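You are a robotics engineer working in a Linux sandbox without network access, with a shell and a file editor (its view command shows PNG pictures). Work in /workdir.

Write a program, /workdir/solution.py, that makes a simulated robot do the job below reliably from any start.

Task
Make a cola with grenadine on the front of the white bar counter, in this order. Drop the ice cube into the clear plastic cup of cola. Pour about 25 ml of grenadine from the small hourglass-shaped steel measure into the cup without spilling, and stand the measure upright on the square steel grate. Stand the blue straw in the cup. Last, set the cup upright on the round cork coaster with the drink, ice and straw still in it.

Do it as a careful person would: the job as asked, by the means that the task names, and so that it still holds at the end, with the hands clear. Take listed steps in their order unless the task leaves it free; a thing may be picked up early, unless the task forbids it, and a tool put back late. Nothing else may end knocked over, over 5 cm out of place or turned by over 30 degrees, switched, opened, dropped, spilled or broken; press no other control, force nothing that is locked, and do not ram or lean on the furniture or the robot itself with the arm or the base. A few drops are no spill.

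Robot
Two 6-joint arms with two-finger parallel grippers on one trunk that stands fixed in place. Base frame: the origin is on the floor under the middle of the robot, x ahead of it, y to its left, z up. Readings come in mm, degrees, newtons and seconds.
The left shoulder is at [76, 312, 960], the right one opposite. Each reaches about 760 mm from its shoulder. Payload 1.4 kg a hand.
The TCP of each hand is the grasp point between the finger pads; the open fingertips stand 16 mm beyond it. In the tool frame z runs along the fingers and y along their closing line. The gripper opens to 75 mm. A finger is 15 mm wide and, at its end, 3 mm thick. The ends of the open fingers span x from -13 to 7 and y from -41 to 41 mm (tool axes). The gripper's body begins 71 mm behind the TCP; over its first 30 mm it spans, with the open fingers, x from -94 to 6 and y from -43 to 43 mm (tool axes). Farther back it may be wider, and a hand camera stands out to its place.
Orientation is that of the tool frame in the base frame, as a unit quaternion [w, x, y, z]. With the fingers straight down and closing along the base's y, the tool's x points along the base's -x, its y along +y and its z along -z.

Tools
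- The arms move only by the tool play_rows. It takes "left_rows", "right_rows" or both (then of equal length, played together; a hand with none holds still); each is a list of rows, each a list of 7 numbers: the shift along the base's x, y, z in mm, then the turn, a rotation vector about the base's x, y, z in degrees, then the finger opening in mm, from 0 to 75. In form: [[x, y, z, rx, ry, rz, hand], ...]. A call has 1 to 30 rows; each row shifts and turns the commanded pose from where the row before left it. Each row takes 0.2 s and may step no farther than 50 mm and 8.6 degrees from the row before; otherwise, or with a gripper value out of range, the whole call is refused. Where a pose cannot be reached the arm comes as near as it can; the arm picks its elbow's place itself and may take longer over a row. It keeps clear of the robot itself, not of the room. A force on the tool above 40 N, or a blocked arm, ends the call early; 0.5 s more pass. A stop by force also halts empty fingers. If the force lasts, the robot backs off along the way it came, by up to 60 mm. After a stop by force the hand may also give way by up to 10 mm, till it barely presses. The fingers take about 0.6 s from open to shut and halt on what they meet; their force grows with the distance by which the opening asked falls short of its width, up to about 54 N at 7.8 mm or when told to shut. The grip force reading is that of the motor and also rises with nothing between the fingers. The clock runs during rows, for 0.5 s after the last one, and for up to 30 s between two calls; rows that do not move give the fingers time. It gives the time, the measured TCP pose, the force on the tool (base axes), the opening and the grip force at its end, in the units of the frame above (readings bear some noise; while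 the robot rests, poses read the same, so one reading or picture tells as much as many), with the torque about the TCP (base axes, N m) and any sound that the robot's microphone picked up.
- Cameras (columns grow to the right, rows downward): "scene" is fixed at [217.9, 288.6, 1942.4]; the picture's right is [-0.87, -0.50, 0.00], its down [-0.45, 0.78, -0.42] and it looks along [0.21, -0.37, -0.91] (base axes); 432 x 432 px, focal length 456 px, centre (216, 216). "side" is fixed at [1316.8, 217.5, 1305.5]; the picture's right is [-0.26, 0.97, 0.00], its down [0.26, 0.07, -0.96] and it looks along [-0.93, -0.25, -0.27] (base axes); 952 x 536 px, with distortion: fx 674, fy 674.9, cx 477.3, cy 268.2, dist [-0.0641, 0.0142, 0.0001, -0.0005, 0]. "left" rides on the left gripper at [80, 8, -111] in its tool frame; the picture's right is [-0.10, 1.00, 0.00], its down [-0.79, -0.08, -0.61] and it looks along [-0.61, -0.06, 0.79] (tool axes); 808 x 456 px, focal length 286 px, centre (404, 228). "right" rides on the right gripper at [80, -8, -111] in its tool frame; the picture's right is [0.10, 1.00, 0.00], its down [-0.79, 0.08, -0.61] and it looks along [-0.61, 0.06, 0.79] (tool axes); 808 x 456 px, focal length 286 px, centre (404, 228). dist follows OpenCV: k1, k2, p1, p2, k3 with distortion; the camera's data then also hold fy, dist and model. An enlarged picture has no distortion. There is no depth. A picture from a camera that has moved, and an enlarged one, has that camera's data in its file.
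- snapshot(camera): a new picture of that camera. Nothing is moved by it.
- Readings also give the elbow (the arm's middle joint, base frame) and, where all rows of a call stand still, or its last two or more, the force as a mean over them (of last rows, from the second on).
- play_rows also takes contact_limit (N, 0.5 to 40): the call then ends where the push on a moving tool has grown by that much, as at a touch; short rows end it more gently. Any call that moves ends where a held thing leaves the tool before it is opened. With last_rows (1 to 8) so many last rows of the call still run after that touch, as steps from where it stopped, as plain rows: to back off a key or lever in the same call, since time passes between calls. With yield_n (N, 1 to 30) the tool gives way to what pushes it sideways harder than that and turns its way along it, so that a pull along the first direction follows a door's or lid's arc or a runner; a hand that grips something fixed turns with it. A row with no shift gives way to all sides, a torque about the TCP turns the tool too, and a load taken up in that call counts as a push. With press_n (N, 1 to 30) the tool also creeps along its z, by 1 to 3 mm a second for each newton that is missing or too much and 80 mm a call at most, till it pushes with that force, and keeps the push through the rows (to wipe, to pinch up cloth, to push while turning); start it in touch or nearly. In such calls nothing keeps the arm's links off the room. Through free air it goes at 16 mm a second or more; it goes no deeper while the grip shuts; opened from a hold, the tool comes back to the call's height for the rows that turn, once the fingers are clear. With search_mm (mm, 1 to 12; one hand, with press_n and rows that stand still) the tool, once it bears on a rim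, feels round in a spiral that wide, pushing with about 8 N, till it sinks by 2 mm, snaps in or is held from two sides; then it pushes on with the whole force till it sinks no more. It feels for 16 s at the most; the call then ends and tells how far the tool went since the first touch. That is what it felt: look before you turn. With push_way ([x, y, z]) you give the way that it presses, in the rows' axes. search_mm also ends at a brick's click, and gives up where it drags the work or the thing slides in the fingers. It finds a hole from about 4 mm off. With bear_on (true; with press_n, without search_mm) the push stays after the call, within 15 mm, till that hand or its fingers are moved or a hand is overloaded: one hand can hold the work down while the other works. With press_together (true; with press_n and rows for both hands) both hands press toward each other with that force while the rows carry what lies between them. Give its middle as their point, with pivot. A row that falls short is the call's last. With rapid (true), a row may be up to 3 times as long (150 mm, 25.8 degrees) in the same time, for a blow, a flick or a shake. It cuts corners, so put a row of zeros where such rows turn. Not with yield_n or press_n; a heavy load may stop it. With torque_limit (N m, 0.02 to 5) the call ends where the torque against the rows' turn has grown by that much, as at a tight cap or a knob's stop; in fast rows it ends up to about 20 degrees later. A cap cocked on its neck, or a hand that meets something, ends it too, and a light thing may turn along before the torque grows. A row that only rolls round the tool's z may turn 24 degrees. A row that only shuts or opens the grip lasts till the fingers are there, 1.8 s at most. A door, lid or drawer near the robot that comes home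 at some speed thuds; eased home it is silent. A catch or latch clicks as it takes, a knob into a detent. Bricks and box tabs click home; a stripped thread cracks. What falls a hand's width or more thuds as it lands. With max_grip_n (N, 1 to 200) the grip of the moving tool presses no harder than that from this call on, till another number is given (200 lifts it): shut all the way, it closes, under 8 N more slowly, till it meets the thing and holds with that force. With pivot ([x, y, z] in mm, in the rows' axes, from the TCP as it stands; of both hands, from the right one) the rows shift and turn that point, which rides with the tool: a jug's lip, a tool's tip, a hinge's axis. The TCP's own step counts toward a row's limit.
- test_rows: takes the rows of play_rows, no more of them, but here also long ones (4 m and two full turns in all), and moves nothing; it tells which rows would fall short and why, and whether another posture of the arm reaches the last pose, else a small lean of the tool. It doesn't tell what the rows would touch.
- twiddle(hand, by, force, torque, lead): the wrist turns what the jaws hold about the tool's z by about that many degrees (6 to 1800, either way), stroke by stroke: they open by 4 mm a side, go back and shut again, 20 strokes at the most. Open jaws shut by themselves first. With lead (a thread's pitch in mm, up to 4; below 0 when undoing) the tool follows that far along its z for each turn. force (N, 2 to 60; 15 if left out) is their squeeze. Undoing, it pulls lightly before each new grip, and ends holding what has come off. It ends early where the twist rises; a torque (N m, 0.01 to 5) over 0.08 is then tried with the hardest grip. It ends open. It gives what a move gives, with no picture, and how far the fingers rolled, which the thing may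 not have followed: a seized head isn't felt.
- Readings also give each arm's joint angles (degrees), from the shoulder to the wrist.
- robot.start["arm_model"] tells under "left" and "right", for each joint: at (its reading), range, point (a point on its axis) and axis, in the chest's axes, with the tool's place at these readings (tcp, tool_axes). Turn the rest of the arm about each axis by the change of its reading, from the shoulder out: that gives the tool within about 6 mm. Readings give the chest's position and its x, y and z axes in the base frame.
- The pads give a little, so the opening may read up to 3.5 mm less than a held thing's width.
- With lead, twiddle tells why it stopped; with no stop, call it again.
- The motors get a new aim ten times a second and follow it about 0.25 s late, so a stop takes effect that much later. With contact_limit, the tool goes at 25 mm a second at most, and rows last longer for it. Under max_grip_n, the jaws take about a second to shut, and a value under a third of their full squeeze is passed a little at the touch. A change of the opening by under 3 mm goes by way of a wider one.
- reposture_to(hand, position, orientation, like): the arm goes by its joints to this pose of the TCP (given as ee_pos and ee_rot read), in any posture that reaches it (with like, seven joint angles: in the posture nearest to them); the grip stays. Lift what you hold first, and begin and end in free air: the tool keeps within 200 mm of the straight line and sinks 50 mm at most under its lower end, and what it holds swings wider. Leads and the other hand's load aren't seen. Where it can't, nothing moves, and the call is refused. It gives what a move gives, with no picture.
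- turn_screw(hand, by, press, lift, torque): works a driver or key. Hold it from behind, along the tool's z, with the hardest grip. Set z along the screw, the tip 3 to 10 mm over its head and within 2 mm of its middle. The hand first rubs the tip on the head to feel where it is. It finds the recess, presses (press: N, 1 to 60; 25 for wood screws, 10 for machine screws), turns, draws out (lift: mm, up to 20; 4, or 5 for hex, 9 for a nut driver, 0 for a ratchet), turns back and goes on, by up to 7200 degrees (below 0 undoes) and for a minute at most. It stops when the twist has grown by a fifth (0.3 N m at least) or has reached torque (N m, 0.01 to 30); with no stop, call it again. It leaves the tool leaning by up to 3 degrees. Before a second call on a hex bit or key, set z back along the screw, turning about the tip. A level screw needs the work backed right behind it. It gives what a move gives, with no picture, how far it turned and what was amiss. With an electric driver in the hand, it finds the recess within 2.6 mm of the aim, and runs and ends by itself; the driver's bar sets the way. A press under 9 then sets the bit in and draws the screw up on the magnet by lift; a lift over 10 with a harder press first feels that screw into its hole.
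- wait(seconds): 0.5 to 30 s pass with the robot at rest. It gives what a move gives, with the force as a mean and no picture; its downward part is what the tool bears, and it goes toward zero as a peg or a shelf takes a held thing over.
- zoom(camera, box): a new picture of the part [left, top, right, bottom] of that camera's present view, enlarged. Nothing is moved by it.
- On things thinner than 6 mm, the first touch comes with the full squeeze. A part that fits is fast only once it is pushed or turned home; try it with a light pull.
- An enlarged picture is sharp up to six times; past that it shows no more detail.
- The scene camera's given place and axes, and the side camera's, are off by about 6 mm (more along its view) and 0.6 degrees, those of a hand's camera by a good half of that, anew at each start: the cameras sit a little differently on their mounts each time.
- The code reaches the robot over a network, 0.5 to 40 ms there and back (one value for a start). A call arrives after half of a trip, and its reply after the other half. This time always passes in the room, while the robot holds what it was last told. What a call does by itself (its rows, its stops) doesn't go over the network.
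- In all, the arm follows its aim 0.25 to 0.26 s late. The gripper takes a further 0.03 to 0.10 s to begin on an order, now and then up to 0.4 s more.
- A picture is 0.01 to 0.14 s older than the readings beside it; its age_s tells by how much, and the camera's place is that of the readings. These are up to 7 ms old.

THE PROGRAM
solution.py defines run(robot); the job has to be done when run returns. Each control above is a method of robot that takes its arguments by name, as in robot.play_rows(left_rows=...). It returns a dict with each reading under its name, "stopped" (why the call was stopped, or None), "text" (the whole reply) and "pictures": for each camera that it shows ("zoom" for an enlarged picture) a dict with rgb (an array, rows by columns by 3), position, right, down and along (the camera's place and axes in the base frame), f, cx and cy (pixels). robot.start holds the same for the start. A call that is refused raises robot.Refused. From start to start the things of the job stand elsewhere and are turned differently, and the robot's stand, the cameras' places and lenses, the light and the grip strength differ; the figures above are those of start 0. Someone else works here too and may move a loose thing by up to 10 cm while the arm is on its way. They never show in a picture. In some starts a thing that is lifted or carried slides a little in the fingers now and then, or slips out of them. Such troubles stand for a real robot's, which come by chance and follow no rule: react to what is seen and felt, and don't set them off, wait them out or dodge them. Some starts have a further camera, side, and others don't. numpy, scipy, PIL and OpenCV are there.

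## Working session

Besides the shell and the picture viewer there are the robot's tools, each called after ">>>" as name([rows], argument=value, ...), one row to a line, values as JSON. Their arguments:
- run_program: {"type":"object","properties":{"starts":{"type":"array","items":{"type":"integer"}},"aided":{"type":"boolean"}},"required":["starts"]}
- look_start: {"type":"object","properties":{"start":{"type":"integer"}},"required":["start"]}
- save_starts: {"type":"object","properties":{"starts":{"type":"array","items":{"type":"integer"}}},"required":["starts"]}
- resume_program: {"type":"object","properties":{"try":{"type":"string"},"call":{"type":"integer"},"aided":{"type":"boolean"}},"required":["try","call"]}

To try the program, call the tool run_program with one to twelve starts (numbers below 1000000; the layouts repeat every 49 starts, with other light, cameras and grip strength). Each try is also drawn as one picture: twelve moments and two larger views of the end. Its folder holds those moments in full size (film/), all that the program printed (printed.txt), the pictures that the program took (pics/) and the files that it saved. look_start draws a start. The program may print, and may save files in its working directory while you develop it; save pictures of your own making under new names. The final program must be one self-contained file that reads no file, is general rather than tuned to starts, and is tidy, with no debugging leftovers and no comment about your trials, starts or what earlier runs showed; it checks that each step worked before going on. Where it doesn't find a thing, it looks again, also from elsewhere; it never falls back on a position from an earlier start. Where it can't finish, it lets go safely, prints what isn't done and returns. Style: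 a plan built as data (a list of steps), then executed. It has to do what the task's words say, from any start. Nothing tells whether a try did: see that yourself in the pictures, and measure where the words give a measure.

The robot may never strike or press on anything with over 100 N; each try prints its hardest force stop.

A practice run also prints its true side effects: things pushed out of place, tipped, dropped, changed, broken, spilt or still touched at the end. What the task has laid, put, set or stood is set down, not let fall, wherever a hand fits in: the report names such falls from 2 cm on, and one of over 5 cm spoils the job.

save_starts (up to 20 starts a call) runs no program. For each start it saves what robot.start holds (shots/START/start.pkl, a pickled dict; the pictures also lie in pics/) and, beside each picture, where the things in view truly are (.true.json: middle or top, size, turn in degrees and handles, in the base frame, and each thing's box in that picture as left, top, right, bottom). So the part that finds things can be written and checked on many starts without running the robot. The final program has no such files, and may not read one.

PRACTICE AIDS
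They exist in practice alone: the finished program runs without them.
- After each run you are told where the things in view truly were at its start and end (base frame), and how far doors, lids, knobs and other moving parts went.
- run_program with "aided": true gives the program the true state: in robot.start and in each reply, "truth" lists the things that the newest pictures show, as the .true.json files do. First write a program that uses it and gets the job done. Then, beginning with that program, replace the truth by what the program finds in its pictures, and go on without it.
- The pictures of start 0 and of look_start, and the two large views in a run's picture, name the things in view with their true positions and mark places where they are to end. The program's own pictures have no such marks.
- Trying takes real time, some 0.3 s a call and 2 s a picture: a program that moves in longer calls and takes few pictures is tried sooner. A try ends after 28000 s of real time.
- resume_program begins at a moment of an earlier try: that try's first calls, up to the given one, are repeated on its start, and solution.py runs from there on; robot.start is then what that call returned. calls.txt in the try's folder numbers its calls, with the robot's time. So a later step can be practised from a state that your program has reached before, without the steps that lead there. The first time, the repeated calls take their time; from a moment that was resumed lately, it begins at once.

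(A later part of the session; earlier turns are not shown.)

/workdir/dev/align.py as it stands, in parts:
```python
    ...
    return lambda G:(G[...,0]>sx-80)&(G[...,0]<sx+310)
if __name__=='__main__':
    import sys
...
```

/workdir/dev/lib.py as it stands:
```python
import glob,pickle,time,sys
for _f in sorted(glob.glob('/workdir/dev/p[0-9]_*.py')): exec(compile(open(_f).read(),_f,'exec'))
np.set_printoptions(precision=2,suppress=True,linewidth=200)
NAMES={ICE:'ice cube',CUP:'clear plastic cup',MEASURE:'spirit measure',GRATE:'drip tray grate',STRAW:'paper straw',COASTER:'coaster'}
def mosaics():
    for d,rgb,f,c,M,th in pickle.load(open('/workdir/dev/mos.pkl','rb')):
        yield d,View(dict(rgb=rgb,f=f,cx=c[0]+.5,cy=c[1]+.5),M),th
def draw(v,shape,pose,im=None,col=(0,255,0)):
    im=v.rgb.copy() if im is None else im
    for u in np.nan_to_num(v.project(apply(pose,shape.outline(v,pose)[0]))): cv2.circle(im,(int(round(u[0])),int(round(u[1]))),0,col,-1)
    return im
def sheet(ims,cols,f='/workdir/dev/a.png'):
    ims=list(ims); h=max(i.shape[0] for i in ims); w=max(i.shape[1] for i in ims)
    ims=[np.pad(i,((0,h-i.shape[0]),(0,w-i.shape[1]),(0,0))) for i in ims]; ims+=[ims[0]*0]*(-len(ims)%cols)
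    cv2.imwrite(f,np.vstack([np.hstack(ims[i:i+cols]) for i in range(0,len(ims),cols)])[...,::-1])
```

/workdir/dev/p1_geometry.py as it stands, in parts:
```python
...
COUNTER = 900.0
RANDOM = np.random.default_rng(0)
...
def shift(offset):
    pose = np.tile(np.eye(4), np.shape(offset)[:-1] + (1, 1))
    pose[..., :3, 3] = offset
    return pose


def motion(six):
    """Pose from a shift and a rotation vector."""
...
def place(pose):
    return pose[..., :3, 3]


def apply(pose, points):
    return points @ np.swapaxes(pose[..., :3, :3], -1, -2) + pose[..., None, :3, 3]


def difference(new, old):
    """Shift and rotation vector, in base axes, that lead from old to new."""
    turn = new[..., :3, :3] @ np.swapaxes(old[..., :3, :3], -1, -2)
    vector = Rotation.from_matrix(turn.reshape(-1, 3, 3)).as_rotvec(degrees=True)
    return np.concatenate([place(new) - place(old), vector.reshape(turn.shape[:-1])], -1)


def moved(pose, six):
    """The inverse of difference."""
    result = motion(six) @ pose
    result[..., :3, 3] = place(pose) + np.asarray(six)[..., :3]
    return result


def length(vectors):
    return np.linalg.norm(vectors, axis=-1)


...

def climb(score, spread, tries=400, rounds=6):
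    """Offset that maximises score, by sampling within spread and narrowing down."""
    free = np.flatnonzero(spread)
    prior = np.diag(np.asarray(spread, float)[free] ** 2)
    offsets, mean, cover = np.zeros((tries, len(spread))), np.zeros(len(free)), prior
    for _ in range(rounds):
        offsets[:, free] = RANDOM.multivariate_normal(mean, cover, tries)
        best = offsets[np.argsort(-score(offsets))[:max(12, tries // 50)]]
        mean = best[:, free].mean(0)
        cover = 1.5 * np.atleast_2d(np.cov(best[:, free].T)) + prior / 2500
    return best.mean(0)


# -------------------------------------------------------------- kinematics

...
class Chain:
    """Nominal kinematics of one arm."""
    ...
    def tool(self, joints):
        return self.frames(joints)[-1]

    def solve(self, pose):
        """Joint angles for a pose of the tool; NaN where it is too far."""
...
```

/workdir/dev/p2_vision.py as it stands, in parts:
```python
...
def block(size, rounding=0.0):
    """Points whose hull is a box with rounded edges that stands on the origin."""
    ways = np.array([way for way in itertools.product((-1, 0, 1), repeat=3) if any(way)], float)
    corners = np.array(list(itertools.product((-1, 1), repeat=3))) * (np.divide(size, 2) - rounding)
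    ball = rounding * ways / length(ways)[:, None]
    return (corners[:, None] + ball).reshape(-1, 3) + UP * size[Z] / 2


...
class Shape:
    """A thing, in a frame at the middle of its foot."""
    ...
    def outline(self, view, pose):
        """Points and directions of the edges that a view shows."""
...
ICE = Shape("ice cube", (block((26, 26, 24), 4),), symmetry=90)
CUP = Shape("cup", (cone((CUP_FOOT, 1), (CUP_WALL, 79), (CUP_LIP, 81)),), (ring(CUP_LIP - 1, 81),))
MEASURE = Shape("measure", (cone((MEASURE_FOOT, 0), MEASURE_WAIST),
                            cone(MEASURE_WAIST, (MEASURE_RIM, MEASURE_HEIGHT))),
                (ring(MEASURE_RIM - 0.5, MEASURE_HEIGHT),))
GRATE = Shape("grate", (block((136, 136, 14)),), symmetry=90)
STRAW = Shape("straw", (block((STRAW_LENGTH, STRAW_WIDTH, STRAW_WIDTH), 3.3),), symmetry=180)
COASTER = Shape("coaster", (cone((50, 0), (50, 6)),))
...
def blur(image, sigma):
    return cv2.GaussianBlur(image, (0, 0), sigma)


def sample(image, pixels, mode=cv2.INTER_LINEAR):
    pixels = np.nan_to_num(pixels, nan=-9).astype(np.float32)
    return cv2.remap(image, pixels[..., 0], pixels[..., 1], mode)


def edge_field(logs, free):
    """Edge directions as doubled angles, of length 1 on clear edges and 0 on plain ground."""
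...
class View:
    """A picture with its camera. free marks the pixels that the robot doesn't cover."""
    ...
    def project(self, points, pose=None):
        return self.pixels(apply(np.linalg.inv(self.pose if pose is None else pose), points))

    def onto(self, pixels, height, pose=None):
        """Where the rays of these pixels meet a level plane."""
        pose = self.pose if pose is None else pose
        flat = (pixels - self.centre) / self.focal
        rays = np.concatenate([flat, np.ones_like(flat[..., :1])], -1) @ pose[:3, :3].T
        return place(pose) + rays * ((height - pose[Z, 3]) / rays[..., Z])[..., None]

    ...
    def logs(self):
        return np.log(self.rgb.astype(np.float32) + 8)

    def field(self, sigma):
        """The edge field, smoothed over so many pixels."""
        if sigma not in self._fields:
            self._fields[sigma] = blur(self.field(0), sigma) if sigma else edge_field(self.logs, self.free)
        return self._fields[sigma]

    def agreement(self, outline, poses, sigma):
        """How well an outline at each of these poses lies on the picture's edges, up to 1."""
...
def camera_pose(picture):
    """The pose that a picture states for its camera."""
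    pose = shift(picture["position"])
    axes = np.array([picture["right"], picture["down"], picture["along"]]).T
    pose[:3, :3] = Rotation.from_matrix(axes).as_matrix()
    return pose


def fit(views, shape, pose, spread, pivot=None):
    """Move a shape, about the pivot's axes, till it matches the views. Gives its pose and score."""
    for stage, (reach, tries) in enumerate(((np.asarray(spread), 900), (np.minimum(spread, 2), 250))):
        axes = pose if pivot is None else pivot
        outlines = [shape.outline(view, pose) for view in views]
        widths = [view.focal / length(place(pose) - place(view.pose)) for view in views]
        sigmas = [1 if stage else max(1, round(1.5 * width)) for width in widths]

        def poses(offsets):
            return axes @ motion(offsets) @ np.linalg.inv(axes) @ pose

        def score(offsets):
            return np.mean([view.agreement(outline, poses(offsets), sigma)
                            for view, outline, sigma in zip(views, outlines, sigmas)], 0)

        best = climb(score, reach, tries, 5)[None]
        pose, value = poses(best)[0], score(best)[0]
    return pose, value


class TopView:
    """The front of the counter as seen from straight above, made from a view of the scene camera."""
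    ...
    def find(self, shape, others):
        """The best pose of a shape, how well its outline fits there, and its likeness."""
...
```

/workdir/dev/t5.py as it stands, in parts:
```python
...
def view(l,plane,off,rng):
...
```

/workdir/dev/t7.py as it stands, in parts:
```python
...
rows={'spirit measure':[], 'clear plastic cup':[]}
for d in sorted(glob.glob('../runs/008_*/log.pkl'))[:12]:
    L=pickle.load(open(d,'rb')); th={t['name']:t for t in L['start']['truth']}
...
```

View /workdir/dev/a.png

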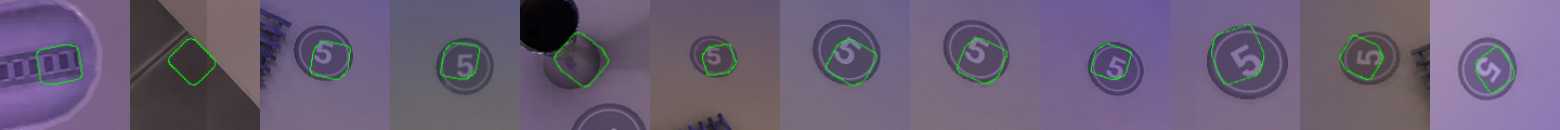

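```bash
cd /workdir/dev; cat > p3_calib.py <<'E'

# ------------------------------------------------------------- calibration

# Sections of a finger in the tool frame: z, least x, thickness. Its straight edge is at x = 7.
FINGER = np.array([(16, -5, 3), (4, -15, 6), (-17, -35, 13), (-35, -55, 22), (-50, -90, 33), (-71, -94, 33)])
PALM = block((100, 86, 40)) + (-44, 0, -111)
FLAT_DEPTH = 380.0      # of the plain band along the counter's front


def finger(opening, side, slack=0.0):
    """Corners of the finger on the tool's +y (side 1) or -y (side -1)."""
    return np.array([(x, side * (opening / 2 + y), z + slack) for z, least, thickness in FINGER
                     for x in (least - slack, 7 + slack) for y in (-slack, thickness + slack)])


def detail(grey, mask, sigma):
    """The picture's pattern at one scale, with its contrast evened out."""
    weight = mask.astype(np.float32)
    fine, coarse = (blur(grey * weight, width) / (blur(weight, width) + 1e-4) for width in (sigma, 3 * sigma))
    band = (fine - coarse) * weight
    return band / np.sqrt(2 * blur(band * band, 6 * sigma) + 0.012 ** 2)


@dataclass
class Sighting:
    """Where a hand's camera truly was, as told by the counter's pattern."""
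    joints: np.ndarray
    mount: np.ndarray       # the camera's stated pose in the tool frame
    load: float
    pose: np.ndarray
    weights: np.ndarray     # whitens an error of pose
    scene: np.ndarray       # the pose of the scene camera that was assumed
    coupling: np.ndarray    # how pose would change with that


class CounterMap:
    """The counter's pattern in a view of the scene camera, to which a hand's picture is matched."""
    GREY = np.float32([0.45, 0.4, 0.15])
    SPREAD = np.array([8.0, 8.0, 8.0, 3.0, 3.0, 3.0])

    def __init__(self, view, things):
        self.view, self.grey = view, blur(view.logs @ self.GREY, 0.6)
        self.heights = np.full(view.free.shape, COUNTER, np.float32)
        front = min(apply(pose, shape.cloud)[:, X].min() for shape, pose in things.items())
        across = view.onto(np.indices(view.free.shape)[::-1].transpose(1, 2, 0), COUNTER)[..., X]
        self.usable = view.free * ((across > front - 6) & (across < front + FLAT_DEPTH))
        for shape, pose in things.items():
            plain = np.ones_like(view.free)
            view.cover(apply(pose, shape.cloud), plain)
            covered = cv2.erode(plain, np.ones((15, 15))) == 0
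            if shape in (COASTER, STRAW) and pose[Z, 3] < COUNTER + 1:
                self.heights[covered] = COUNTER + (5.5 if shape is COASTER else 3.5)
            else:
                self.usable[covered] = 0

    def render(self, view, pose):
        """What a camera at this pose would see of the pattern: greys, their mask and their places."""
        pixels = np.indices(view.free.shape)[::-1].transpose(1, 2, 0)
        heights = sample(self.heights, self.view.project(view.onto(pixels, COUNTER, pose)), cv2.INTER_NEAREST)
        points = view.onto(pixels, np.maximum(heights, COUNTER), pose)
        rays, source = points - place(pose), self.view.project(points)
        mask = (rays @ pose[:3, Z] > 0) & (-rays[..., Z] > 0.25 * length(rays))
        return sample(self.grey, source), mask & (sample(self.usable, source, cv2.INTER_NEAREST) > 0), points

    def match(self, view, things, doubt):
        """The true pose of a hand's view, its weights and its coupling; None if the match is poor."""
        spread, grey, start = self.SPREAD * doubt, view.logs @ self.GREY, view.pose
        cover = np.diag(spread ** 2)
        for sigma, tries, count in ((5, 3000, 500), (2.5, 900, 700), (1.2, 300, 700), (1, 0, 4000)):
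            free = view.free.copy()
            for shape in (CUP, MEASURE, ICE):
                view.cover(apply(things[shape], shape.cloud * (1.2, 1.2, 1.03)), free)
            shown, mask, points = self.render(view, view.pose)
            mask &= free > 0
            wanted, seen = detail(shown, mask, sigma), detail(grey, view.free if sigma > 2 else free, sigma)
            marks = np.flatnonzero((np.abs(wanted) > 0.45) & (cv2.erode(np.uint8(mask), np.ones((3, 3))) > 0))
            if len(marks) < 200:
                return None
            marks = RANDOM.permutation(marks)[:count]
            points, wanted = points.reshape(-1, 3)[marks], wanted.ravel()[marks]
            drift = difference(view.pose, start)

            def found(offsets, where=points):
                return sample(seen, view.project(where, moved(view.pose, offsets)), cv2.INTER_CUBIC)

            def slopes(offset):
                steps = np.diag(self.SPREAD / 50)
                return ((found(offset + steps) - found(offset - steps)) / (2 * steps.sum(1))[:, None]).T

            if tries:
                offset, cover = climb(lambda offsets: found(offsets) @ wanted / (wanted @ wanted)
                                      - 0.004 * (((offsets + drift) / spread) ** 2).sum(1), cover, tries, 5)
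                cover += np.diag(self.SPREAD * 0.012 * sigma) ** 2
            else:
                result = least_squares(
                    lambda offset: np.r_[found(offset[None])[0] - wanted, (offset + drift) / spread], np.zeros(6),
                    lambda offset: np.vstack([slopes(offset), np.diag(1 / spread)]),
                    loss="soft_l1", f_scale=0.3, x_scale=self.SPREAD, max_nfev=15)
                offset = result.x
            view.pose = moved(view.pose, offset)
        rest = np.zeros((1, 6))
        view.score = found(rest)[0] @ wanted / (wanted @ wanted)
        if view.score < 0.72:
            return None
        source, steps = self.view.project(points), np.diag(self.SPREAD / 100)
        shifts = [(found(rest, self.view.onto(source, points[:, Z], moved(self.view.pose, step)))
                   - found(rest, self.view.onto(source, points[:, Z], moved(self.view.pose, -step))))[0]
                  / (2 * step.sum()) for step in steps]
        coupling = -np.linalg.lstsq(slopes(rest), np.transpose(shifts), rcond=None)[0]
        cover = 8 * np.linalg.inv(result.jac.T @ result.jac) + np.diag([0.6] * 3 + [0.1] * 3) ** 2
        return view.pose, np.linalg.cholesky(np.linalg.inv(cover)).T, coupling


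class ArmModel:
    """How an arm truly stands at given readings: joint offsets, sag, and its camera's seat."""
    PRIOR = np.array([1, 1, 1, 3, 3, 3, 0.01, 0.1, 0.1, 0.5, 0.5, 0.3, 3, 3, 3, 0.35, 0.35, 0.35])
    USUAL = np.array([0, 0, 0, 0, 0, 0, 0, 0.05, 0.05, 0.5, 0.5, 0.3, 0, 0, 0, 0, 0, 0])

    def __init__(self, chain):
        self.chain, self.values, self.sightings = chain, self.USUAL.copy(), []

    def error(self, torques):
        return self.values[:6] + self.values[6:12] * torques

    def true_joints(self, readings, load=0.0):
        return readings + self.error(self.chain.torques(readings, load))

    def readings(self, joints, load=0.0):
        return joints - self.error(self.chain.torques(joints - self.values[:6], load))

    def camera(self, tool, mount):
        return tool @ mount @ motion(self.values[12:])


def calibrate(models, stated):
    """Fit both arms and the scene camera, whose stated pose is given, to all sightings."""
    seen = [model for model in models if model.sightings]
    stacks = [[np.array(column) for column in zip(*(
        (one.joints, model.chain.torques(one.joints, one.load), one.mount, one.pose, one.weights,
         one.coupling, difference(one.scene, stated)) for one in model.sightings))] for model in seen]

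    def misfit(values):
        parts = [values[:6] / (6, 6, 12, 0.6, 0.6, 0.6)]
        for model, own, stack in zip(seen, values[6:].reshape(len(seen), -1), stacks):
            joints, torques, mounts, poses, weights, couplings, assumed = stack
            model.values = own
            cameras = model.camera(model.chain.tool(joints + model.error(torques)), mounts)
            errors = difference(cameras, poses) - np.einsum("nij,nj->ni", couplings, values[:6] - assumed)
            model.errors = errors
            parts += [np.einsum("nij,nj->ni", weights, errors).ravel(), (own - model.USUAL) / model.PRIOR]
        return np.concatenate(parts)

    values = np.concatenate([np.zeros(6)] + [model.values for model in seen])
    for loss, scale in (("soft_l1", 2), ("cauchy", 3)):
        values = least_squares(misfit, values, loss=loss, f_scale=scale, ftol=1e-4).x
    misfit(values)
    return moved(stated, values[:6])

E
python - <<'E'
s=open('p1_geometry.py').read()
a=s.index("def climb"); b=s.index("# -------------------------------------------------------------- kinematics")
s=s[:a]+'''def climb(score, cover, tries, rounds):
    """The offset that maximises score, found by sampling from a covariance and narrowing it."""
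    mean, least = np.zeros(len(cover)), cover / 2500
    for _ in range(rounds):
        offsets = RANDOM.multivariate_normal(mean, cover, tries, check_valid="ignore")
        best = offsets[np.argsort(-score(offsets))[:max(15, tries // 50)]]
        mean, cover = best.mean(0), 1.4 * np.cov(best.T) + least
    return mean, cover


'''+s[b:]
s=s.replace("result[..., :3, 3] = place(pose) + np.asarray(six)[..., :3]","result[..., :3, 3] = place(pose) + np.asarray(six)[..., :3]")
open('p1_geometry.py','w').write(s)
s=open('p2_vision.py').read()
s=s.replace("best = climb(score, reach, tries, 5)[None]","best = climb(score, np.diag(reach) ** 2, tries, 5)[0][None]")
open('p2_vision.py','w').write(s)
E
cat > t10.py <<'E'
from lib import *
import kin,vis
def survey(v):
    top=TopView(v); oth={}
    for sh in (COASTER,CUP,MEASURE,GRATE,STRAW,ICE): oth[sh]=top.find(sh,oth)[0][0]
    return oth
def handview(l,h):
    v=View(l['pic'],camera_pose(l['pic'])); tcp=kin.pose(l['read'],h)
    for c in (finger(75,1,4),finger(75,-1,4),PALM*1.05): v.cover(apply(tcp,c),v.free)
    return v,tcp
if __name__=='__main__':
  for d,v,th in list(mosaics())[int(sys.argv[1]):14:2]:
    L=pickle.load(open(d+'/log.pkl','rb')); things=survey(v); mp=CounterMap(v,things); out=[]; t0=time.time(); sc=[]; ims=[]
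    for l in [l for l in L['log'] if l['tag']=='cal']:
        h=l['cam'].split('-')[0]; w,tcp=handview(l,h); mount=np.linalg.inv(tcp)@w.pose; w.score=0
        r=mp.match(w,things,1); sc.append(int(w.score*100))
        ch=Chain(h,[0,0,960]); q=ch.solve(tcp)
        if r: out.append((h,q,mount,0.,r[0],r[1],v.pose,r[2],ch.solve(l['cmd'][h]),l.get('from')))
    print(d[-3:],sc,round(time.time()-t0)); pickle.dump((out,v.pose,{NAMES[k]:p for k,p in things.items()},th),open(d+'/sight.pkl','wb'))
    im=w.rgb.copy(); im[w.free==0,1]+=60; sheet([im],1)
E
export OMP_NUM_THREADS=1 OPENBLAS_NUM_THREADS=1; rm a.png; python t10.py 0 > o1.txt 2>&1 & OMP_NUM_THREADS=1 python t10.py 1 > o2.txt 2>&1; wait; cat o1.txt o2.txt
```

```text
rt7 [86, 72, 88, 82, 88, 69, 83, 76, 92, 85, 47, 80, 72, 77, 78, 81, 70, 72, 85, 89, 74, 86, 76, 32, 80, 85, 24, 85, 89, 90, 73, 78, 29, 17, 49, 84, 76, 85, 88, 82, 40, 42, 73, 55] 35
100 [78, 77, 76, 54, 53, 90, 40, 60, 85, 76, 76, 22, 34, 66, 71, 69, 76, 52, 62, 24] 16
102 [12, 77, 48, 75, 75, 80, 57, 77, 77, 72, 69, 61, 59, 79, 71, 86, 69, 79, 77, 16] 16
104 [58, 78, 56, 70, 74, 81, 83, 81, 80, 75, 72, 23, 90, 16, 76, 81, 66, 73, 88, 89] 16
106 [67, 86, 43, 77, 89, 76, 86, 42, 47, 78, 17, 85, 83, 70, 77, 82, 75, 30, 89, 69] 16
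108 [69, 71, 73, 67, 69, 58, 55, 59, 69, 23, 70, 78, 55, 78, 87, 82, 81, 82, 85, 84] 16
110 [84, 86, 89, 87, 84, 86, 77, 76, 88, 54, 88, 84, 74, 92, 72, 86, 80, 71, 71, 19] 16
rt8 [89, 57, 94, 80, 79, 38, 93, 82, 87, 88, 58, 94, 87, 16, 87, 86, 55, 80, 78, 76, 80, 31, 85, 59, 22, 18, 60, 77, 79, 76, 73, 66, 55, 82, 69, 57, 73, 72, 90, 73, 81, 54, 74, 64] 34
101 [62, 83, 75, 78, 10, 23, 62, 53, 78, 63, 80, 90, 76, 72, 62, 73, 62, 32, 81, 79] 16
103 [93, 90, 81, 87, 76, 83, 86, 92, 74, 76, 77, 88, 84, 82, 78, 59, 85, 31, 79, 85] 16
105 [80, 86, 84, 59, 87, 42, 75, 86, 68, 82, 75, 64, 79, 39, 21, 67, 73, 85, 83, 19] 15
107 [80, 68, 86, 80, 79, 69, 84, 75, 75, 76, 83, 51, 88, 75, 86, 88, 20, 85, 87, 95] 16
109 [71, 69, 86, 75, 86, 86, 80, 80, 84, 71, 80, 69, 81, 88, 71, 83, 75, 65, 76, 68] 17
111 [88, 92, 88, 89, 78, 73, 74, 92, 77, 96, 66, 79, 86, 80, 87, 87, 18, 82, 89, 71] 16
```

```bash
cd /workdir/dev; cat > t11.py <<'E'
from t10 import *
ims=[]
for d,v,th in mosaics():
    if d[-3:] not in('100','108'): continue
    L=pickle.load(open(d+'/log.pkl','rb')); things=survey(v); mp=CounterMap(v,things)
    for l in [l for l in L['log'] if l['tag']=='cal'][3:9]:
        h=l['cam'].split('-')[0]; w,tcp=handview(l,h); w.score=0; p0=w.pose; mp.match(w,things,1)
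        g,m,_=mp.render(w,w.pose); im=np.uint8(np.clip(w.rgb*1.4,0,255)); im[detail(g,m&(w.free>0),1)<-.5]=(0,255,0); im[w.free==0,0]+=60
        cv2.putText(im,'%.2f'%w.score+str(np.round(difference(w.pose,p0))),(5,30),0,.9,(255,255,0),2); ims.append(cv2.resize(im,None,fx=.48,fy=.48,interpolation=cv2.INTER_AREA))
sheet(ims,4)
E
rm -f a.png; python t11.py
```

```text
(no output)
```

View /workdir/dev/a.png

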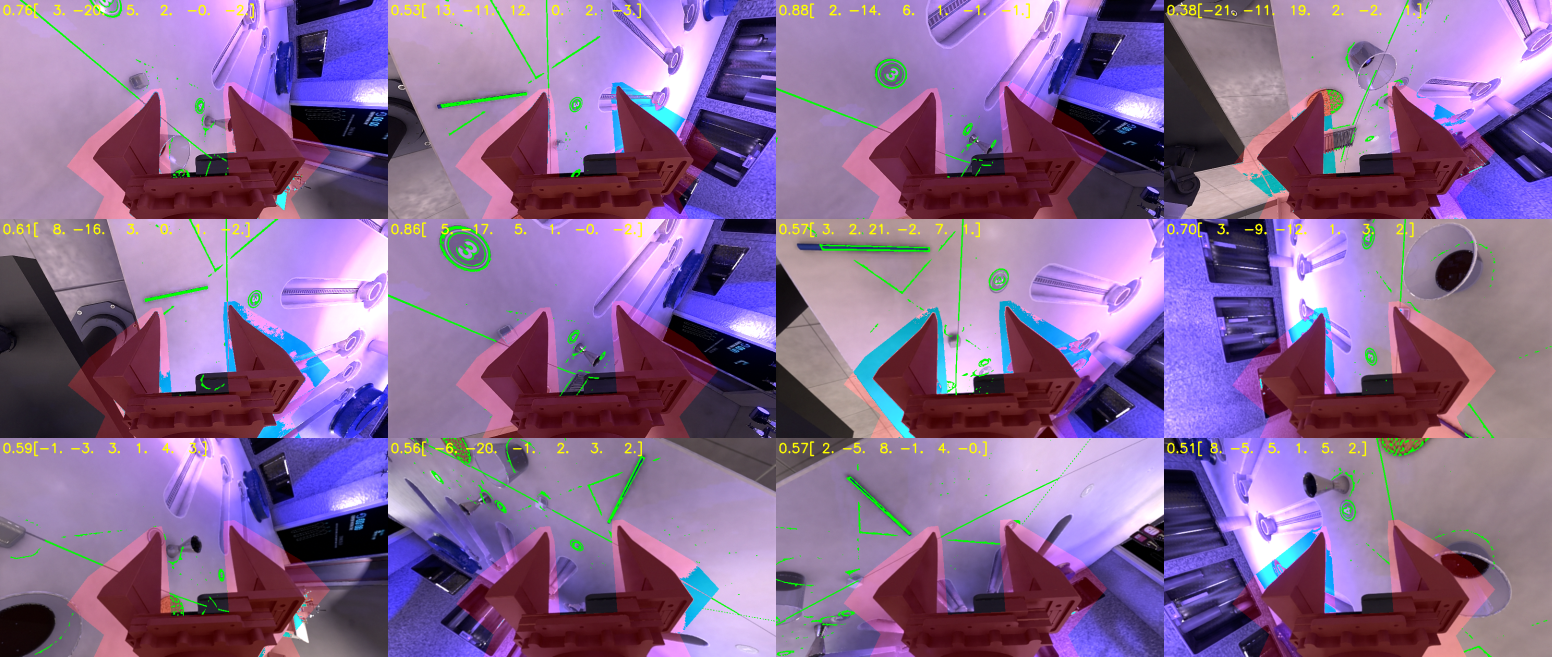

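```bash
cd /workdir/dev; cp p3_calib.py old_photometric.py; python - <<'E'
s=open('p3_calib.py').read()
a=s.index("def detail("); b=s.index("@dataclass\nclass Sighting")
s=s[:a]+s[b:]
a=s.index("class CounterMap"); b=s.index("class ArmModel")
s=s[:a]+'''class Landmarks:
    """The things, and the marks printed on the counter, by which a hand's camera is located."""
    SPREAD = np.array([9.0, 9.0, 7.0, 3.0, 3.0, 3.0])

    def __init__(self, scene, things):
        self.scene = scene
        vacant = scene.free.copy()
        for shape, pose in things.items():
            scene.cover(apply(pose, shape.cloud), vacant)
        grey = scene.logs.mean(2)
        groove = blur(grey, 3) - blur(grey, 0.9)
        field = scene.field(1)
        rows, columns = np.nonzero((groove > 0.04) & (length(field) > 0.4) & cv2.erode(vacant, np.ones((25, 25))))
        pixels = np.c_[columns, rows].astype(float)
        angles = np.arctan2(field[rows, columns, 1], field[rows, columns, 0]) / 2
        points = scene.onto(pixels, COUNTER)
        directions = scene.onto(pixels + np.c_[np.cos(angles), np.sin(angles)], COUNTER) - points
        front = min(apply(pose, shape.cloud)[:, X].min() for shape, pose in things.items())
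        chosen = np.flatnonzero((points[:, X] > front + 10) & (points[:, X] < front + FLAT_DEPTH))
        chosen = RANDOM.permutation(chosen)[:900]
        self.marks = points[chosen], directions[chosen] / length(directions[chosen])[:, None]

    def visible(self, view, things):
        """Points and directions of the edges that a view should show."""
        parts = [self.marks] + [(apply(pose, points), directions @ pose[:3, :3].T) for shape, pose in things.items()
                                for points, directions in [shape.outline(view, pose)]]
        points, directions = (np.vstack(part) for part in zip(*parts))
        rays = points - place(view.pose)
        shown = (sample(view.free, view.project(points)[None], cv2.INTER_NEAREST)[0] > 0) & (length(rays) < 650)
        shown &= RANDOM.random(len(points)) < (300 / length(rays)) ** 1.5
        return points[shown], directions[shown]

    def locate(self, view, things, doubt):
        """The true pose of a hand's view, its weights and its coupling; None if the match is poor."""
        spread, start = self.SPREAD * doubt, view.pose
        cover = np.diag(spread ** 2)
        for sigma, tries in ((7, 3000), (3, 1000), (1.5, 400), (1, 300)):
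            points, directions = outline = self.visible(view, things)
            if len(points) < 100:
                return None
            drift = difference(view.pose, start)

            def score(offsets):
                worlds = view.pose @ np.linalg.inv(moved(view.pose, offsets))
                return view.agreement(outline, worlds, sigma) - 0.002 * (((offsets + drift) / spread) ** 2).sum(1)

            offset, cover = climb(score, cover, tries, 5)
            cover += np.diag(self.SPREAD * 0.012 * sigma) ** 2
            view.pose = moved(view.pose, offset)
        view.score = view.agreement(outline, np.eye(4)[None], 1)[0]
        if view.score < 0.3:
            return None
        pixels = view.project(points)
        normals = (view.project(points + directions) - pixels)[:, ::-1] * (1, -1)
        normals /= length(normals)[:, None] + 1e-6
        steps, source = np.eye(6) / 100, self.scene.project(points)
        own = view.project(points, moved(view.pose, steps))
        lent = np.array([view.project(self.scene.onto(source, points[:, Z], pose))
                         for pose in moved(self.scene.pose, steps)])
        own, lent = (100 * ((shifted - pixels) * normals).sum(2).T for shifted in (own, lent))
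        coupling = -np.linalg.lstsq(own, lent, rcond=1e-4)[0]
        cover = np.linalg.inv(own.T @ own / 25 + np.diag(self.SPREAD ** -2)) + np.diag([0.6] * 3 + [0.1] * 3) ** 2
        return view.pose, np.linalg.cholesky(np.linalg.inv(cover)).T, coupling


'''+s[b:]
s=s.replace("PALM = block((100, 86, 40)) + (-44, 0, -111)","PALM = block((100, 90, 50)) + (-44, 0, -111)")
open('p3_calib.py','w').write(s)
s=open('p2_vision.py').read()
s=s.replace('''            self._fields[sigma] = blur(self.field(0), sigma) if sigma else edge_field(self.logs, self.free)
''','''            field = blur(self.field(0), sigma) if sigma else edge_field(self.logs, self.free)
            self._fields[sigma] = field / (0.15 + 0.85 * length(field)[..., None]) if sigma > 2 else field
''')
open('p2_vision.py','w').write(s)
s=open('t10.py').read()
s=s.replace("CounterMap","Landmarks").replace("mp.match","mp.locate").replace("PALM*1.05","PALM").replace("sight.pkl","sight2.pkl").replace("l.get('from')))","l.get('from'),w.score))")
open('t10.py','w').write(s)
E
cat > t12.py <<'E'
from lib import *
for name in sys.argv[1:]:
  allv=[]
  for f in sorted(glob.glob('../runs/00[78]_*/'+name)):
    out,stated,things,th=pickle.load(open(f,'rb'))
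    def run(sel):
        ms={h:ArmModel(Chain(h,[0,0,960])) for h in SIDES}
        for o in sel: ms[o[0]].sightings.append(Sighting(*o[1:8]))
        return ms,calibrate(list(ms.values()),stated)
    t0=time.time(); ms,sc=run(out); t0=time.time()-t0
    e=np.vstack([m.errors for m in ms.values()]); chi=np.concatenate([[length(s.weights@x) for s,x in zip(m.sightings,m.errors)] for m in ms.values()])
    sv=View(dict(rgb=np.zeros((2,2,3)),f=1000,cx=0,cy=0),stated); te=[]
    for n,p in things.items():
        z={'clear plastic cup':965,'spirit measure':975}.get(n,908); P=np.r_[p[:2,3],z]; te.append(sv.onto(sv.project(P[None])[0],z,sc)[:2]-th[n]['centre'][:2])
    # half split
    Q={h:np.array([o[1] for o in out if o[0]==h]) for h in SIDES}; sp=[]
    tcp=lambda m,h: m.chain.tool(m.true_joints(Q[h]))
    a,_=run(out[0::2]); b,_=run(out[1::2]); d=np.vstack([difference(tcp(a[h],h),tcp(b[h],h)) for h in SIDES]); allv.append(d)
    print(f[-14-len(name)+10:-len(name)-1],len(out),'bad',(chi>7).sum(),'mad',np.median(np.abs(e),0)*1.48,'truth',np.mean(te,0),np.std(te,0).max().round(1),'split',np.sqrt((d**2).mean(0))[:3],'%.1fs'%t0)
  print(name,np.sqrt((np.vstack(allv)**2).mean(0)))
E
export OMP_NUM_THREADS=1 OPENBLAS_NUM_THREADS=1; python t10.py 0 > o1.txt 2>&1 & python t10.py 1 > o2.txt 2>&1; wait; cat o1.txt o2.txt | cut -c1-150; python t12.py sight.pkl sight2.pkl
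```

```text
/workdir/dev/p2_vision.py:27: RuntimeWarning: invalid value encountered in divide
  directions = steps[index] / length(steps[index])[:, None]
rt7 [74, 70, 77, 75, 52, 66, 65, 72, 78, 65, 57, 65, 80, 57, 66, 64, 65, 66, 73, 46, 62, 74, 60, 74, 69, 65, 62, 65, 70, 67, 57, 62, 56, 72, 56, 65, 6
100 [69, 55, 67, 67, 73, 62, 63, 79, 58, 63, 61, 59, 78, 61, 61, 68, 69, 49, 52, 63] 16
102 [68, 79, 67, 68, 69, 78, 71, 67, 72, 62, 76, 57, 68, 70, 74, 68, 76, 71, 73, 67] 17
104 [67, 73, 61, 64, 67, 62, 83, 65, 65, 71, 73, 66, 63, 69, 68, 58, 58, 66, 66, 55] 21
106 [61, 75, 65, 54, 80, 63, 85, 62, 57, 78, 71, 77, 65, 70, 57, 70, 50, 60, 81, 67] 17
108 [87, 72, 81, 77, 61, 60, 61, 74, 72, 78, 65, 62, 61, 67, 79, 75, 72, 66, 73, 72] 18
110 [76, 61, 67, 70, 53, 73, 57, 71, 74, 55, 59, 59, 78, 71, 62, 61, 69, 63, 73, 62] 20
/workdir/dev/p2_vision.py:27: RuntimeWarning: invalid value encountered in divide
  directions = steps[index] / length(steps[index])[:, None]
rt8 [72, 53, 88, 69, 63, 46, 68, 64, 86, 63, 58, 78, 74, 63, 75, 73, 62, 61, 81, 78, 63, 71, 57, 63, 56, 68, 55, 58, 73, 68, 61, 60, 59, 75, 62, 59, 6
101 [69, 72, 64, 70, 65, 73, 71, 77, 74, 69, 60, 65, 67, 65, 61, 72, 64, 53, 63, 64] 20
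103 [82, 75, 70, 74, 72, 78, 71, 73, 63, 65, 61, 66, 66, 68, 66, 67, 58, 67, 64, 61] 20
105 [79, 60, 59, 66, 77, 65, 52, 63, 70, 59, 57, 70, 58, 63, 66, 76, 61, 66, 66, 70] 22
107 [71, 66, 67, 72, 0, 67, 77, 66, 65, 66, 75, 68, 82, 58, 70, 70, 65, 65, 74, 68] 17
109 [70, 69, 61, 68, 74, 62, 64, 65, 77, 52, 59, 67, 59, 68, 59, 54, 56, 56, 62, 69] 15
111 [64, 64, 58, 68, 64, 62, 80, 75, 71, 75, 65, 73, 62, 75, 70, 76, 51, 60, 57, 64] 19
rt7 33 bad 8 mad [1.83 2.1  1.77 0.2  0.27 0.21] truth [-15.07  -0.37] 0.6 split [1.33 3.2  2.6 ] 0.2s
rt8 28 bad 2 mad [1.22 1.67 1.22 0.23 0.31 0.14] truth [ -5.8 -10. ] 3.1 split [1.76 7.21 1.61] 0.2s
100 8 bad 0 mad [1.69 1.43 1.56 0.12 0.23 0.19] truth [-0.46  0.48] 2.2 split [5.06 4.51 1.78] 0.3s
101 11 bad 0 mad [0.32 0.63 0.64 0.21 0.07 0.16] truth [-4.89  1.49] 1.2 split [3.4  2.74 2.98] 0.3s
102 11 bad 7 mad [4.33 6.96 2.75 0.63 1.07 0.21] truth [-6.04 -8.4 ] 2.5 split [ 7.83  1.85 13.43] 0.3s
103 18 bad 3 mad [1.7  1.21 1.72 0.15 0.2  0.16] truth [-8.73  3.96] 1.0 split [2.42 7.36 4.02] 0.2s
104 14 bad 1 mad [0.83 1.51 1.55 0.13 0.31 0.21] truth [3.71 4.31] 1.1 split [5.36 4.95 2.79] 0.2s
105 12 bad 1 mad [1.57 3.17 0.88 0.39 0.26 0.11] truth [-11.04  -1.03] 1.3 split [3.   3.27 5.24] 0.2s
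106 12 bad 0 mad [1.12 1.08 1.14 0.23 0.28 0.24] truth [-3.99 -5.81] 1.2 split [3.11 3.78 2.44] 0.2s
107 16 bad 0 mad [1.8  1.58 0.83 0.24 0.22 0.2 ] truth [2.66 2.38] 2.4 split [1.66 0.52 1.55] 0.3s
108 9 bad 0 mad [1.38 1.46 0.72 0.13 0.25 0.07] truth [-12.39  -0.17] 2.0 split [3.96 1.33 6.19] 0.3s
109 13 bad 4 mad [2.38 1.53 3.71 0.16 0.52 0.11] truth [5.   1.87] 2.3 split [3.5  2.35 4.73] 0.3s
110 16 bad 2 mad [1.8  2.63 1.63 0.33 0.36 0.16] truth [2.08 2.25] 1.2 split [1.54 2.59 1.78] 0.3s
111 17 bad 7 mad [2.75 1.29 3.59 0.3  0.8  0.21] truth [ 1.99 -4.4 ] 2.4 split [2.67 4.89 5.48] 0.3s
sight.pkl [3.31 4.44 4.51 0.54 0.65 0.72]
rt7 44 bad 1 mad [2.03 2.08 1.87 0.35 0.34 0.21] truth [-12.56   0.48] 0.9 split [1.02 1.1  2.41] 0.3s
rt8 44 bad 1 mad [2.45 1.55 1.76 0.32 0.34 0.23] truth [ -7.98 -10.19] 3.2 split [0.47 0.55 0.82] 0.3s
100 20 bad 2 mad [1.88 4.03 1.99 0.54 0.42 0.38] truth [-1.14  0.18] 1.1 split [2.52 0.79 4.36] 0.3s
101 20 bad 0 mad [1.81 1.94 1.64 0.26 0.46 0.15] truth [-5.75 -1.3 ] 0.7 split [2.64 0.87 2.67] 0.3s
102 20 bad 0 mad [2.45 3.68 2.57 0.49 0.55 0.44] truth [-13.07  -4.75] 2.7 split [2.28 1.65 3.57] 0.3s
103 20 bad 1 mad [3.15 1.92 1.36 0.55 0.86 0.23] truth [-5.93  5.24] 2.6 split [2.38 3.45 2.44] 0.2s
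104 20 bad 0 mad [1.77 1.76 2.34 0.18 0.32 0.1 ] truth [0.8  5.67] 2.1 split [2.94 1.38 4.44] 0.3s
105 20 bad 0 mad [1.12 1.86 2.5  0.34 0.5  0.18] truth [-9.91 -0.19] 1.5 split [0.83 1.67 1.18] 0.2s
106 20 bad 1 mad [3.41 3.51 1.52 0.42 0.47 0.21] truth [-8.43 -9.12] 3.6 split [2.32 3.08 1.57] 0.2s
107 19 bad 0 mad [1.49 1.75 2.34 0.34 0.26 0.2 ] truth [4.48 4.6 ] 2.8 split [1.48 2.97 1.41] 0.3s
108 20 bad 0 mad [3.16 2.48 1.   0.45 0.42 0.26] truth [-10.56   0.21] 0.5 split [2.46 1.56 4.76] 0.3s
109 20 bad 0 mad [2.25 1.55 1.22 0.35 0.44 0.15] truth [7.2  9.04] 4.8 split [1.85 1.38 1.92] 0.2s
110 20 bad 0 mad [2.33 1.62 1.95 0.35 0.44 0.14] truth [1.59 0.93] 0.9 split [3.84 3.55 1.19] 0.3s
111 20 bad 0 mad [2.62 1.64 3.11 0.33 0.57 0.2 ] truth [ 1.85 -2.75] 2.1 split [3.25 2.57 3.08] 0.3s
sight2.pkl [2.19 2.   2.73 0.24 0.33 0.34]
```

```bash
cd /workdir/dev; cat > t13.py <<'E'
from lib import *
import kin
name=sys.argv[1]
D=[(f[-14-len(name)+10:-len(name)-1],pickle.load(open(f,'rb'))) for f in sorted(glob.glob('../runs/00[78]_*/'+name))]
PR=np.r_[ArmModel.PRIOR]; US=ArmModel.USUAL
def solve(D1,opt,usetruth=False):
    out,stated,things,th=D1; st=[]
    sv=View(dict(rgb=np.zeros((2,2,3)),f=1000,cx=0,cy=0),stated)
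    Z0=np.array([{'clear plastic cup':965,'spirit measure':975}.get(n,908) for n in things],float); P=np.c_[[p[:2,3] for p in things.values()],Z0]; U=sv.project(P); TT=np.array([th[n]['centre'][:2] for n in things])
    for h in SIDES:
        o=[x for x in out if x[0]==h]; ch=Chain(h,[0,0,960]); q=np.array([x[1] for x in o])
        st.append((ch,q,ch.torques(q),np.array([x[2] for x in o]),np.array([x[4] for x in o]),np.array([x[5] for x in o]),np.array([x[7] for x in o]),np.tanh((np.array([x[8] for x in o])-q)/.1)))
    n=18+6+6+6+12
    def res(x,raw=False):
        R=[x[:6]/(6,6,12,.6,.6,.6)]; E=[]
        for (ch,q,tau,mo,po,W,B,dr),p in zip(st,x[6:].reshape(2,n)):
            dq=p[:6]+p[6:12]*tau+p[18:24]*dr*('bl' in opt)+p[30:36]*np.radians(q-q.mean(0))*('gain' in opt)
            if 'sin' in opt: dq=dq+p[36:42]*(np.sin(np.radians(q))-np.sin(np.radians(q)).mean(0))+p[42:48]*(np.cos(np.radians(q))-np.cos(np.radians(q)).mean(0))
            M=ch.tool(q+dq)
            if 'base' in opt: M=shift(ch.root)@motion(p[24:30])@shift(-ch.root)@M
            e=difference(M@mo@motion(p[12:18]),po)-B@x[:6]; E.append(e)
            R+=[np.einsum('nij,nj->ni',W,e).ravel(),(p[:18]-US)/PR,p[18:24]/.3,p[24:30]/(6,6,4,.5,.5,.5),p[30:]/1.5]
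        te=sv.onto(U,Z0,moved(stated,x[:6]))[:,:2]-TT
        if usetruth: R.append(te.ravel()/.8)
        return (np.vstack(E),te) if raw else np.concatenate(R)
    r=least_squares(res,np.zeros(6+2*n),loss='soft_l1',f_scale=2,ftol=1e-4); return r.cost,res(r.x,True),r.x[6:].reshape(2,n)
for opt in ([],['bl'],['base'],['gain'],['sin'],['bl','base','sin']):
  for ut in (False,True):
    R=[solve(d,opt,ut) for _,d in D]; e=np.vstack([r[1][0] for r in R]); P=np.vstack([r[2] for r in R])
    print(opt,ut,round(sum(r[0] for r in R)),np.median(np.abs(e),0)*1.48,'truth',np.mean([r[1][1].mean(0) for r in R],0),np.std([r[1][1].mean(0) for r in R],0))
    if ut and len(opt) in(0,3): print(P.mean(0)[:30]);print(P.std(0)[:30])
E
python t13.py sight2.pkl
```

```text
[] False 1288 [2.28 1.91 1.93 0.33 0.4  0.21] truth [-4.27 -0.16] [6.36 5.24]
[] True 1809 [2.53 2.23 2.27 0.37 0.46 0.23] truth [-0.84 -0.  ] [1.5  0.38]
[-0.29  0.45 -0.98  0.9  -0.41 -0.41  0.    0.02  0.04  0.51  0.66  0.3  -0.68 -0.05  0.07  0.   -0.07 -0.03  0.    0.    0.   -0.   -0.   -0.   -0.   -0.   -0.    0.   -0.   -0.  ]
[0.5  1.29 1.28 1.81 1.1  2.08 0.   0.04 0.05 0.38 0.3  0.   1.56 2.54 4.13 0.25 0.17 0.16 0.   0.   0.   0.   0.   0.   0.   0.   0.   0.   0.   0.  ]
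['bl'] False 1132 [1.95 1.97 1.9  0.34 0.41 0.19] truth [-3.99 -0.29] [6.19 4.81]
['bl'] True 1576 [2.37 2.05 2.2  0.37 0.46 0.2 ] truth [-0.67 -0.03] [1.27 0.3 ]
['base'] False 1171 [1.94 1.81 1.85 0.31 0.37 0.19] truth [-3.57 -0.7 ] [5.23 2.67]
['base'] True 1237 [1.94 1.84 1.86 0.29 0.38 0.2 ] truth [-0.01 -0.02] [0.05 0.05]
['gain'] False 1180 [1.95 1.93 2.01 0.32 0.4  0.2 ] truth [-4.35 -0.46] [6.18 4.28]
['gain'] True 1512 [2.51 2.06 2.21 0.35 0.46 0.25] truth [-0.41 -0.01] [0.64 0.16]
['sin'] False 1113 [1.99 1.78 1.86 0.31 0.39 0.19] truth [-4.5  -0.37] [6.33 4.16]
['sin'] True 1436 [2.6  1.95 2.16 0.33 0.47 0.24] truth [-0.39 -0.02] [0.6  0.15]
['bl', 'base', 'sin'] False 886 [1.73 1.66 1.65 0.27 0.35 0.16] truth [-3.75 -1.13] [5.17 2.31]
['bl', 'base', 'sin'] True 950 [1.81 1.72 1.64 0.27 0.36 0.15] truth [-0.02 -0.03] [0.05 0.07]
[-0.12 -0.   -0.08  0.61 -0.39 -0.22 -0.    0.05  0.04  0.43  0.5   0.3  -0.65  0.28  0.05 -0.01 -0.07 -0.03 -0.09 -0.04 -0.   -0.02 -0.06 -0.02  3.52  0.33 -0.09  0.03 -0.39  0.01]
[0.3  0.39 0.36 1.74 1.12 2.1  0.   0.03 0.03 0.18 0.08 0.   1.68 1.85 3.35 0.24 0.18 0.16 0.08 0.07 0.06 0.08 0.11 0.09 6.48 1.85 1.67 0.25 0.39 0.08]
```

```bash
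cd /workdir/dev; cat > t14.py <<'E'
from lib import *
import kin
ims=[]
TIPS=Shape('tips',tuple(finger(75,s)[:12] for s in (1,-1)))
for d in sorted(glob.glob('../runs/008_*'))[:2]:
    L=pickle.load(open(d+'/log.pkl','rb'))
    for l in [l for l in L['log'] if l['tag']=='tips']:
        h=l['cam'].split('-')[0]; v=View(l['pic'],camera_pose(l['pic'])); tcp=kin.pose(l['read'],h)
        p,s=fit([v],TIPS,tcp,(3,3,3,0,0,0)); print(d[-3:],h,(np.linalg.inv(tcp)@p)[:3,3],s)
        im=np.uint8(255*(v.rgb/255.)**.55); ims.append(draw(v,TIPS,p,im))
sheet(ims,2)
E
rm -f a.png; python t14.py
```

```text
100 left [ 0.8  -0.84 -5.08] 0.44956879276419554
100 right [  3.79   0.66 -12.99] 0.5418768740483781
101 left [  3.11  -0.   -10.83] 0.5426005951408979
101 right [-3.95  2.32 -3.96] 0.4847917506224694
```

View /workdir/dev/a.png

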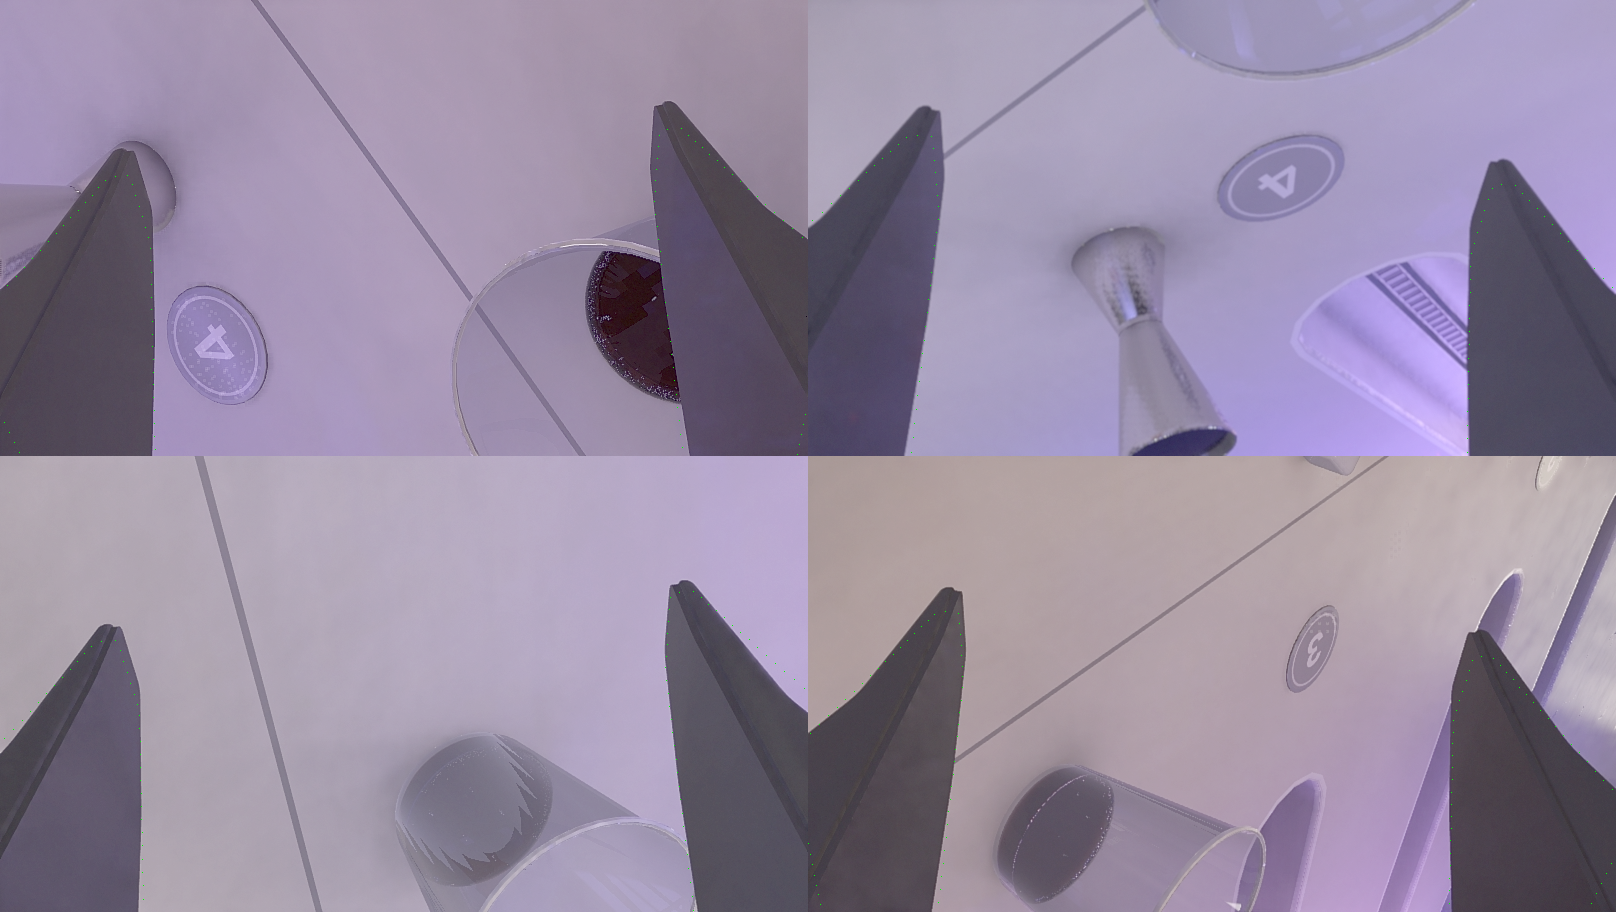

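```bash
cd /workdir/dev; cat > t14.py <<'E'
from lib import *
import kin
V=[]
for d in sorted(glob.glob('../runs/008_*')):
    L=pickle.load(open(d+'/log.pkl','rb'))
    for l in [l for l in L['log'] if l['tag']=='tips']:
        h=l['cam'].split('-')[0]; V.append((d[-3:],h,View(l['pic'],np.linalg.inv(kin.pose(l['read'],h))@camera_pose(l['pic']))))
# picked pixels: per finger (+y right in picture, -y left): inner tip, inner corner, inner far, outer tip, outer far
px=np.array([[[654,106],[650,165],[690,455],[676,104],[750,190]],[[134,152],[153,212],[153,455],[114,150],[30,262]]],float)
v=V[0][2]
def model(p):
    a=np.array([[7,37.5,16],[p[0],37.5,p[1]],[p[2],37.5,p[3]],[7,p[4],15.5],[7,p[5],p[6]]]); return np.array([a,a*(1,-1,1)])
def res(p):
    m=model(p[3:])+p[:3]; u=v.project(m.reshape(-1,3)).reshape(2,5,2)-px
    return np.r_[u[:,[0,1,3]].ravel(),u[:,[2,4]].ravel()*.2]
r=least_squares(res,[0,0,0,-5,16,-35,-17,40.5,46,-5]); print(r.x,r.fun)
a=model(r.x[3:])[0]; line=np.array([a[1]+(a[2]-a[1])*.25,a[1],a[0],a[3],a[3]+(a[4]-a[3])*.6]); print(line)
TIPS=Shape('tips',(),(line,line*(1,-1,1))); O=[]
for n,h,v in V:
    p,s=fit([v],TIPS,np.eye(4),(2,2,2,0,0,0)); p2,s2=fit([v],TIPS,shift((1,-1,2.)),(3,3,3,0,0,0)); O.append(p2[:3,3]); print(n,h[0],p2[:3,3],round(s2,2),round(length(place(p)-place(p2)),1),end=' | ')
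print(np.mean(O,0),np.std(O,0))
E
python t14.py
```

```text
[  2.32  -0.66  -0.59  -3.65  16.24 -27.84 -15.13  40.38  44.91  -8.67] [ 0.36 -1.2  -0.1   3.04 -0.21  0.73  0.11 -2.52 -0.49 -3.08 -0.04  2.92 -0.98 -3.43  1.35  1.42 -0.27  3.64  1.23 -1.45]
[[-9.7  37.5   8.4 ]
 [-3.65 37.5  16.24]
 [ 7.   37.5  16.  ]
 [ 7.   40.38 15.5 ]
 [ 7.   43.1   1.  ]]
100 l [ 2.35 -0.77 -0.41] 0.9 0.0 | 100 r [ 5.23  0.74 -8.74] 0.93 0.0 | 101 l [ 3.7   0.12 -8.55] 0.84 0.0 | 101 r [-2.38  2.13  0.31] 0.91 0.0 | 102 l [-2.37  0.85 -0.62] 0.92 0.0 | 102 r [ 0.77  2.42 -0.44] 0.89 0.0 | 103 l [-5.09  0.6   1.35] 0.92 0.0 | 103 r [ 3.1   0.89 -2.3 ] 0.91 0.0 | 104 l [ 0.29  1.03 -1.38] 0.91 0.0 | 104 r [-2.4  -0.24  1.74] 0.85 0.0 | 105 l [-2.63  1.28 -2.6 ] 0.92 0.0 | 105 r [ 0.91  1.26 -5.92] 0.92 0.0 | 106 l [-0.78  0.33 -4.65] 0.9 0.0 | 106 r [-4.02 -2.96  2.51] 0.92 0.0 | 107 l [-2.01  1.52  1.8 ] 0.93 0.0 | 107 r [-7.4   4.25 -1.57] 0.87 0.0 | 108 l [ 0.43  0.1  -0.41] 0.94 0.0 | 108 r [-5.92 -0.26  2.19] 0.92 0.0 | 109 l [-8.14  0.74  0.74] 0.92 0.0 | 109 r [0.97 4.04 0.06] 0.92 0.0 | 110 l [-1.6   4.51 -3.06] 0.92 0.0 | 110 r [ 0.61  1.15 -2.38] 0.91 0.0 | 111 l [-3.45  0.2   0.94] 0.91 0.0 | 111 r [ 2.73  3.27 -6.97] 0.82 0.2 | [-1.13  1.13 -1.6 ] [3.4  1.65 3.2 ]
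```

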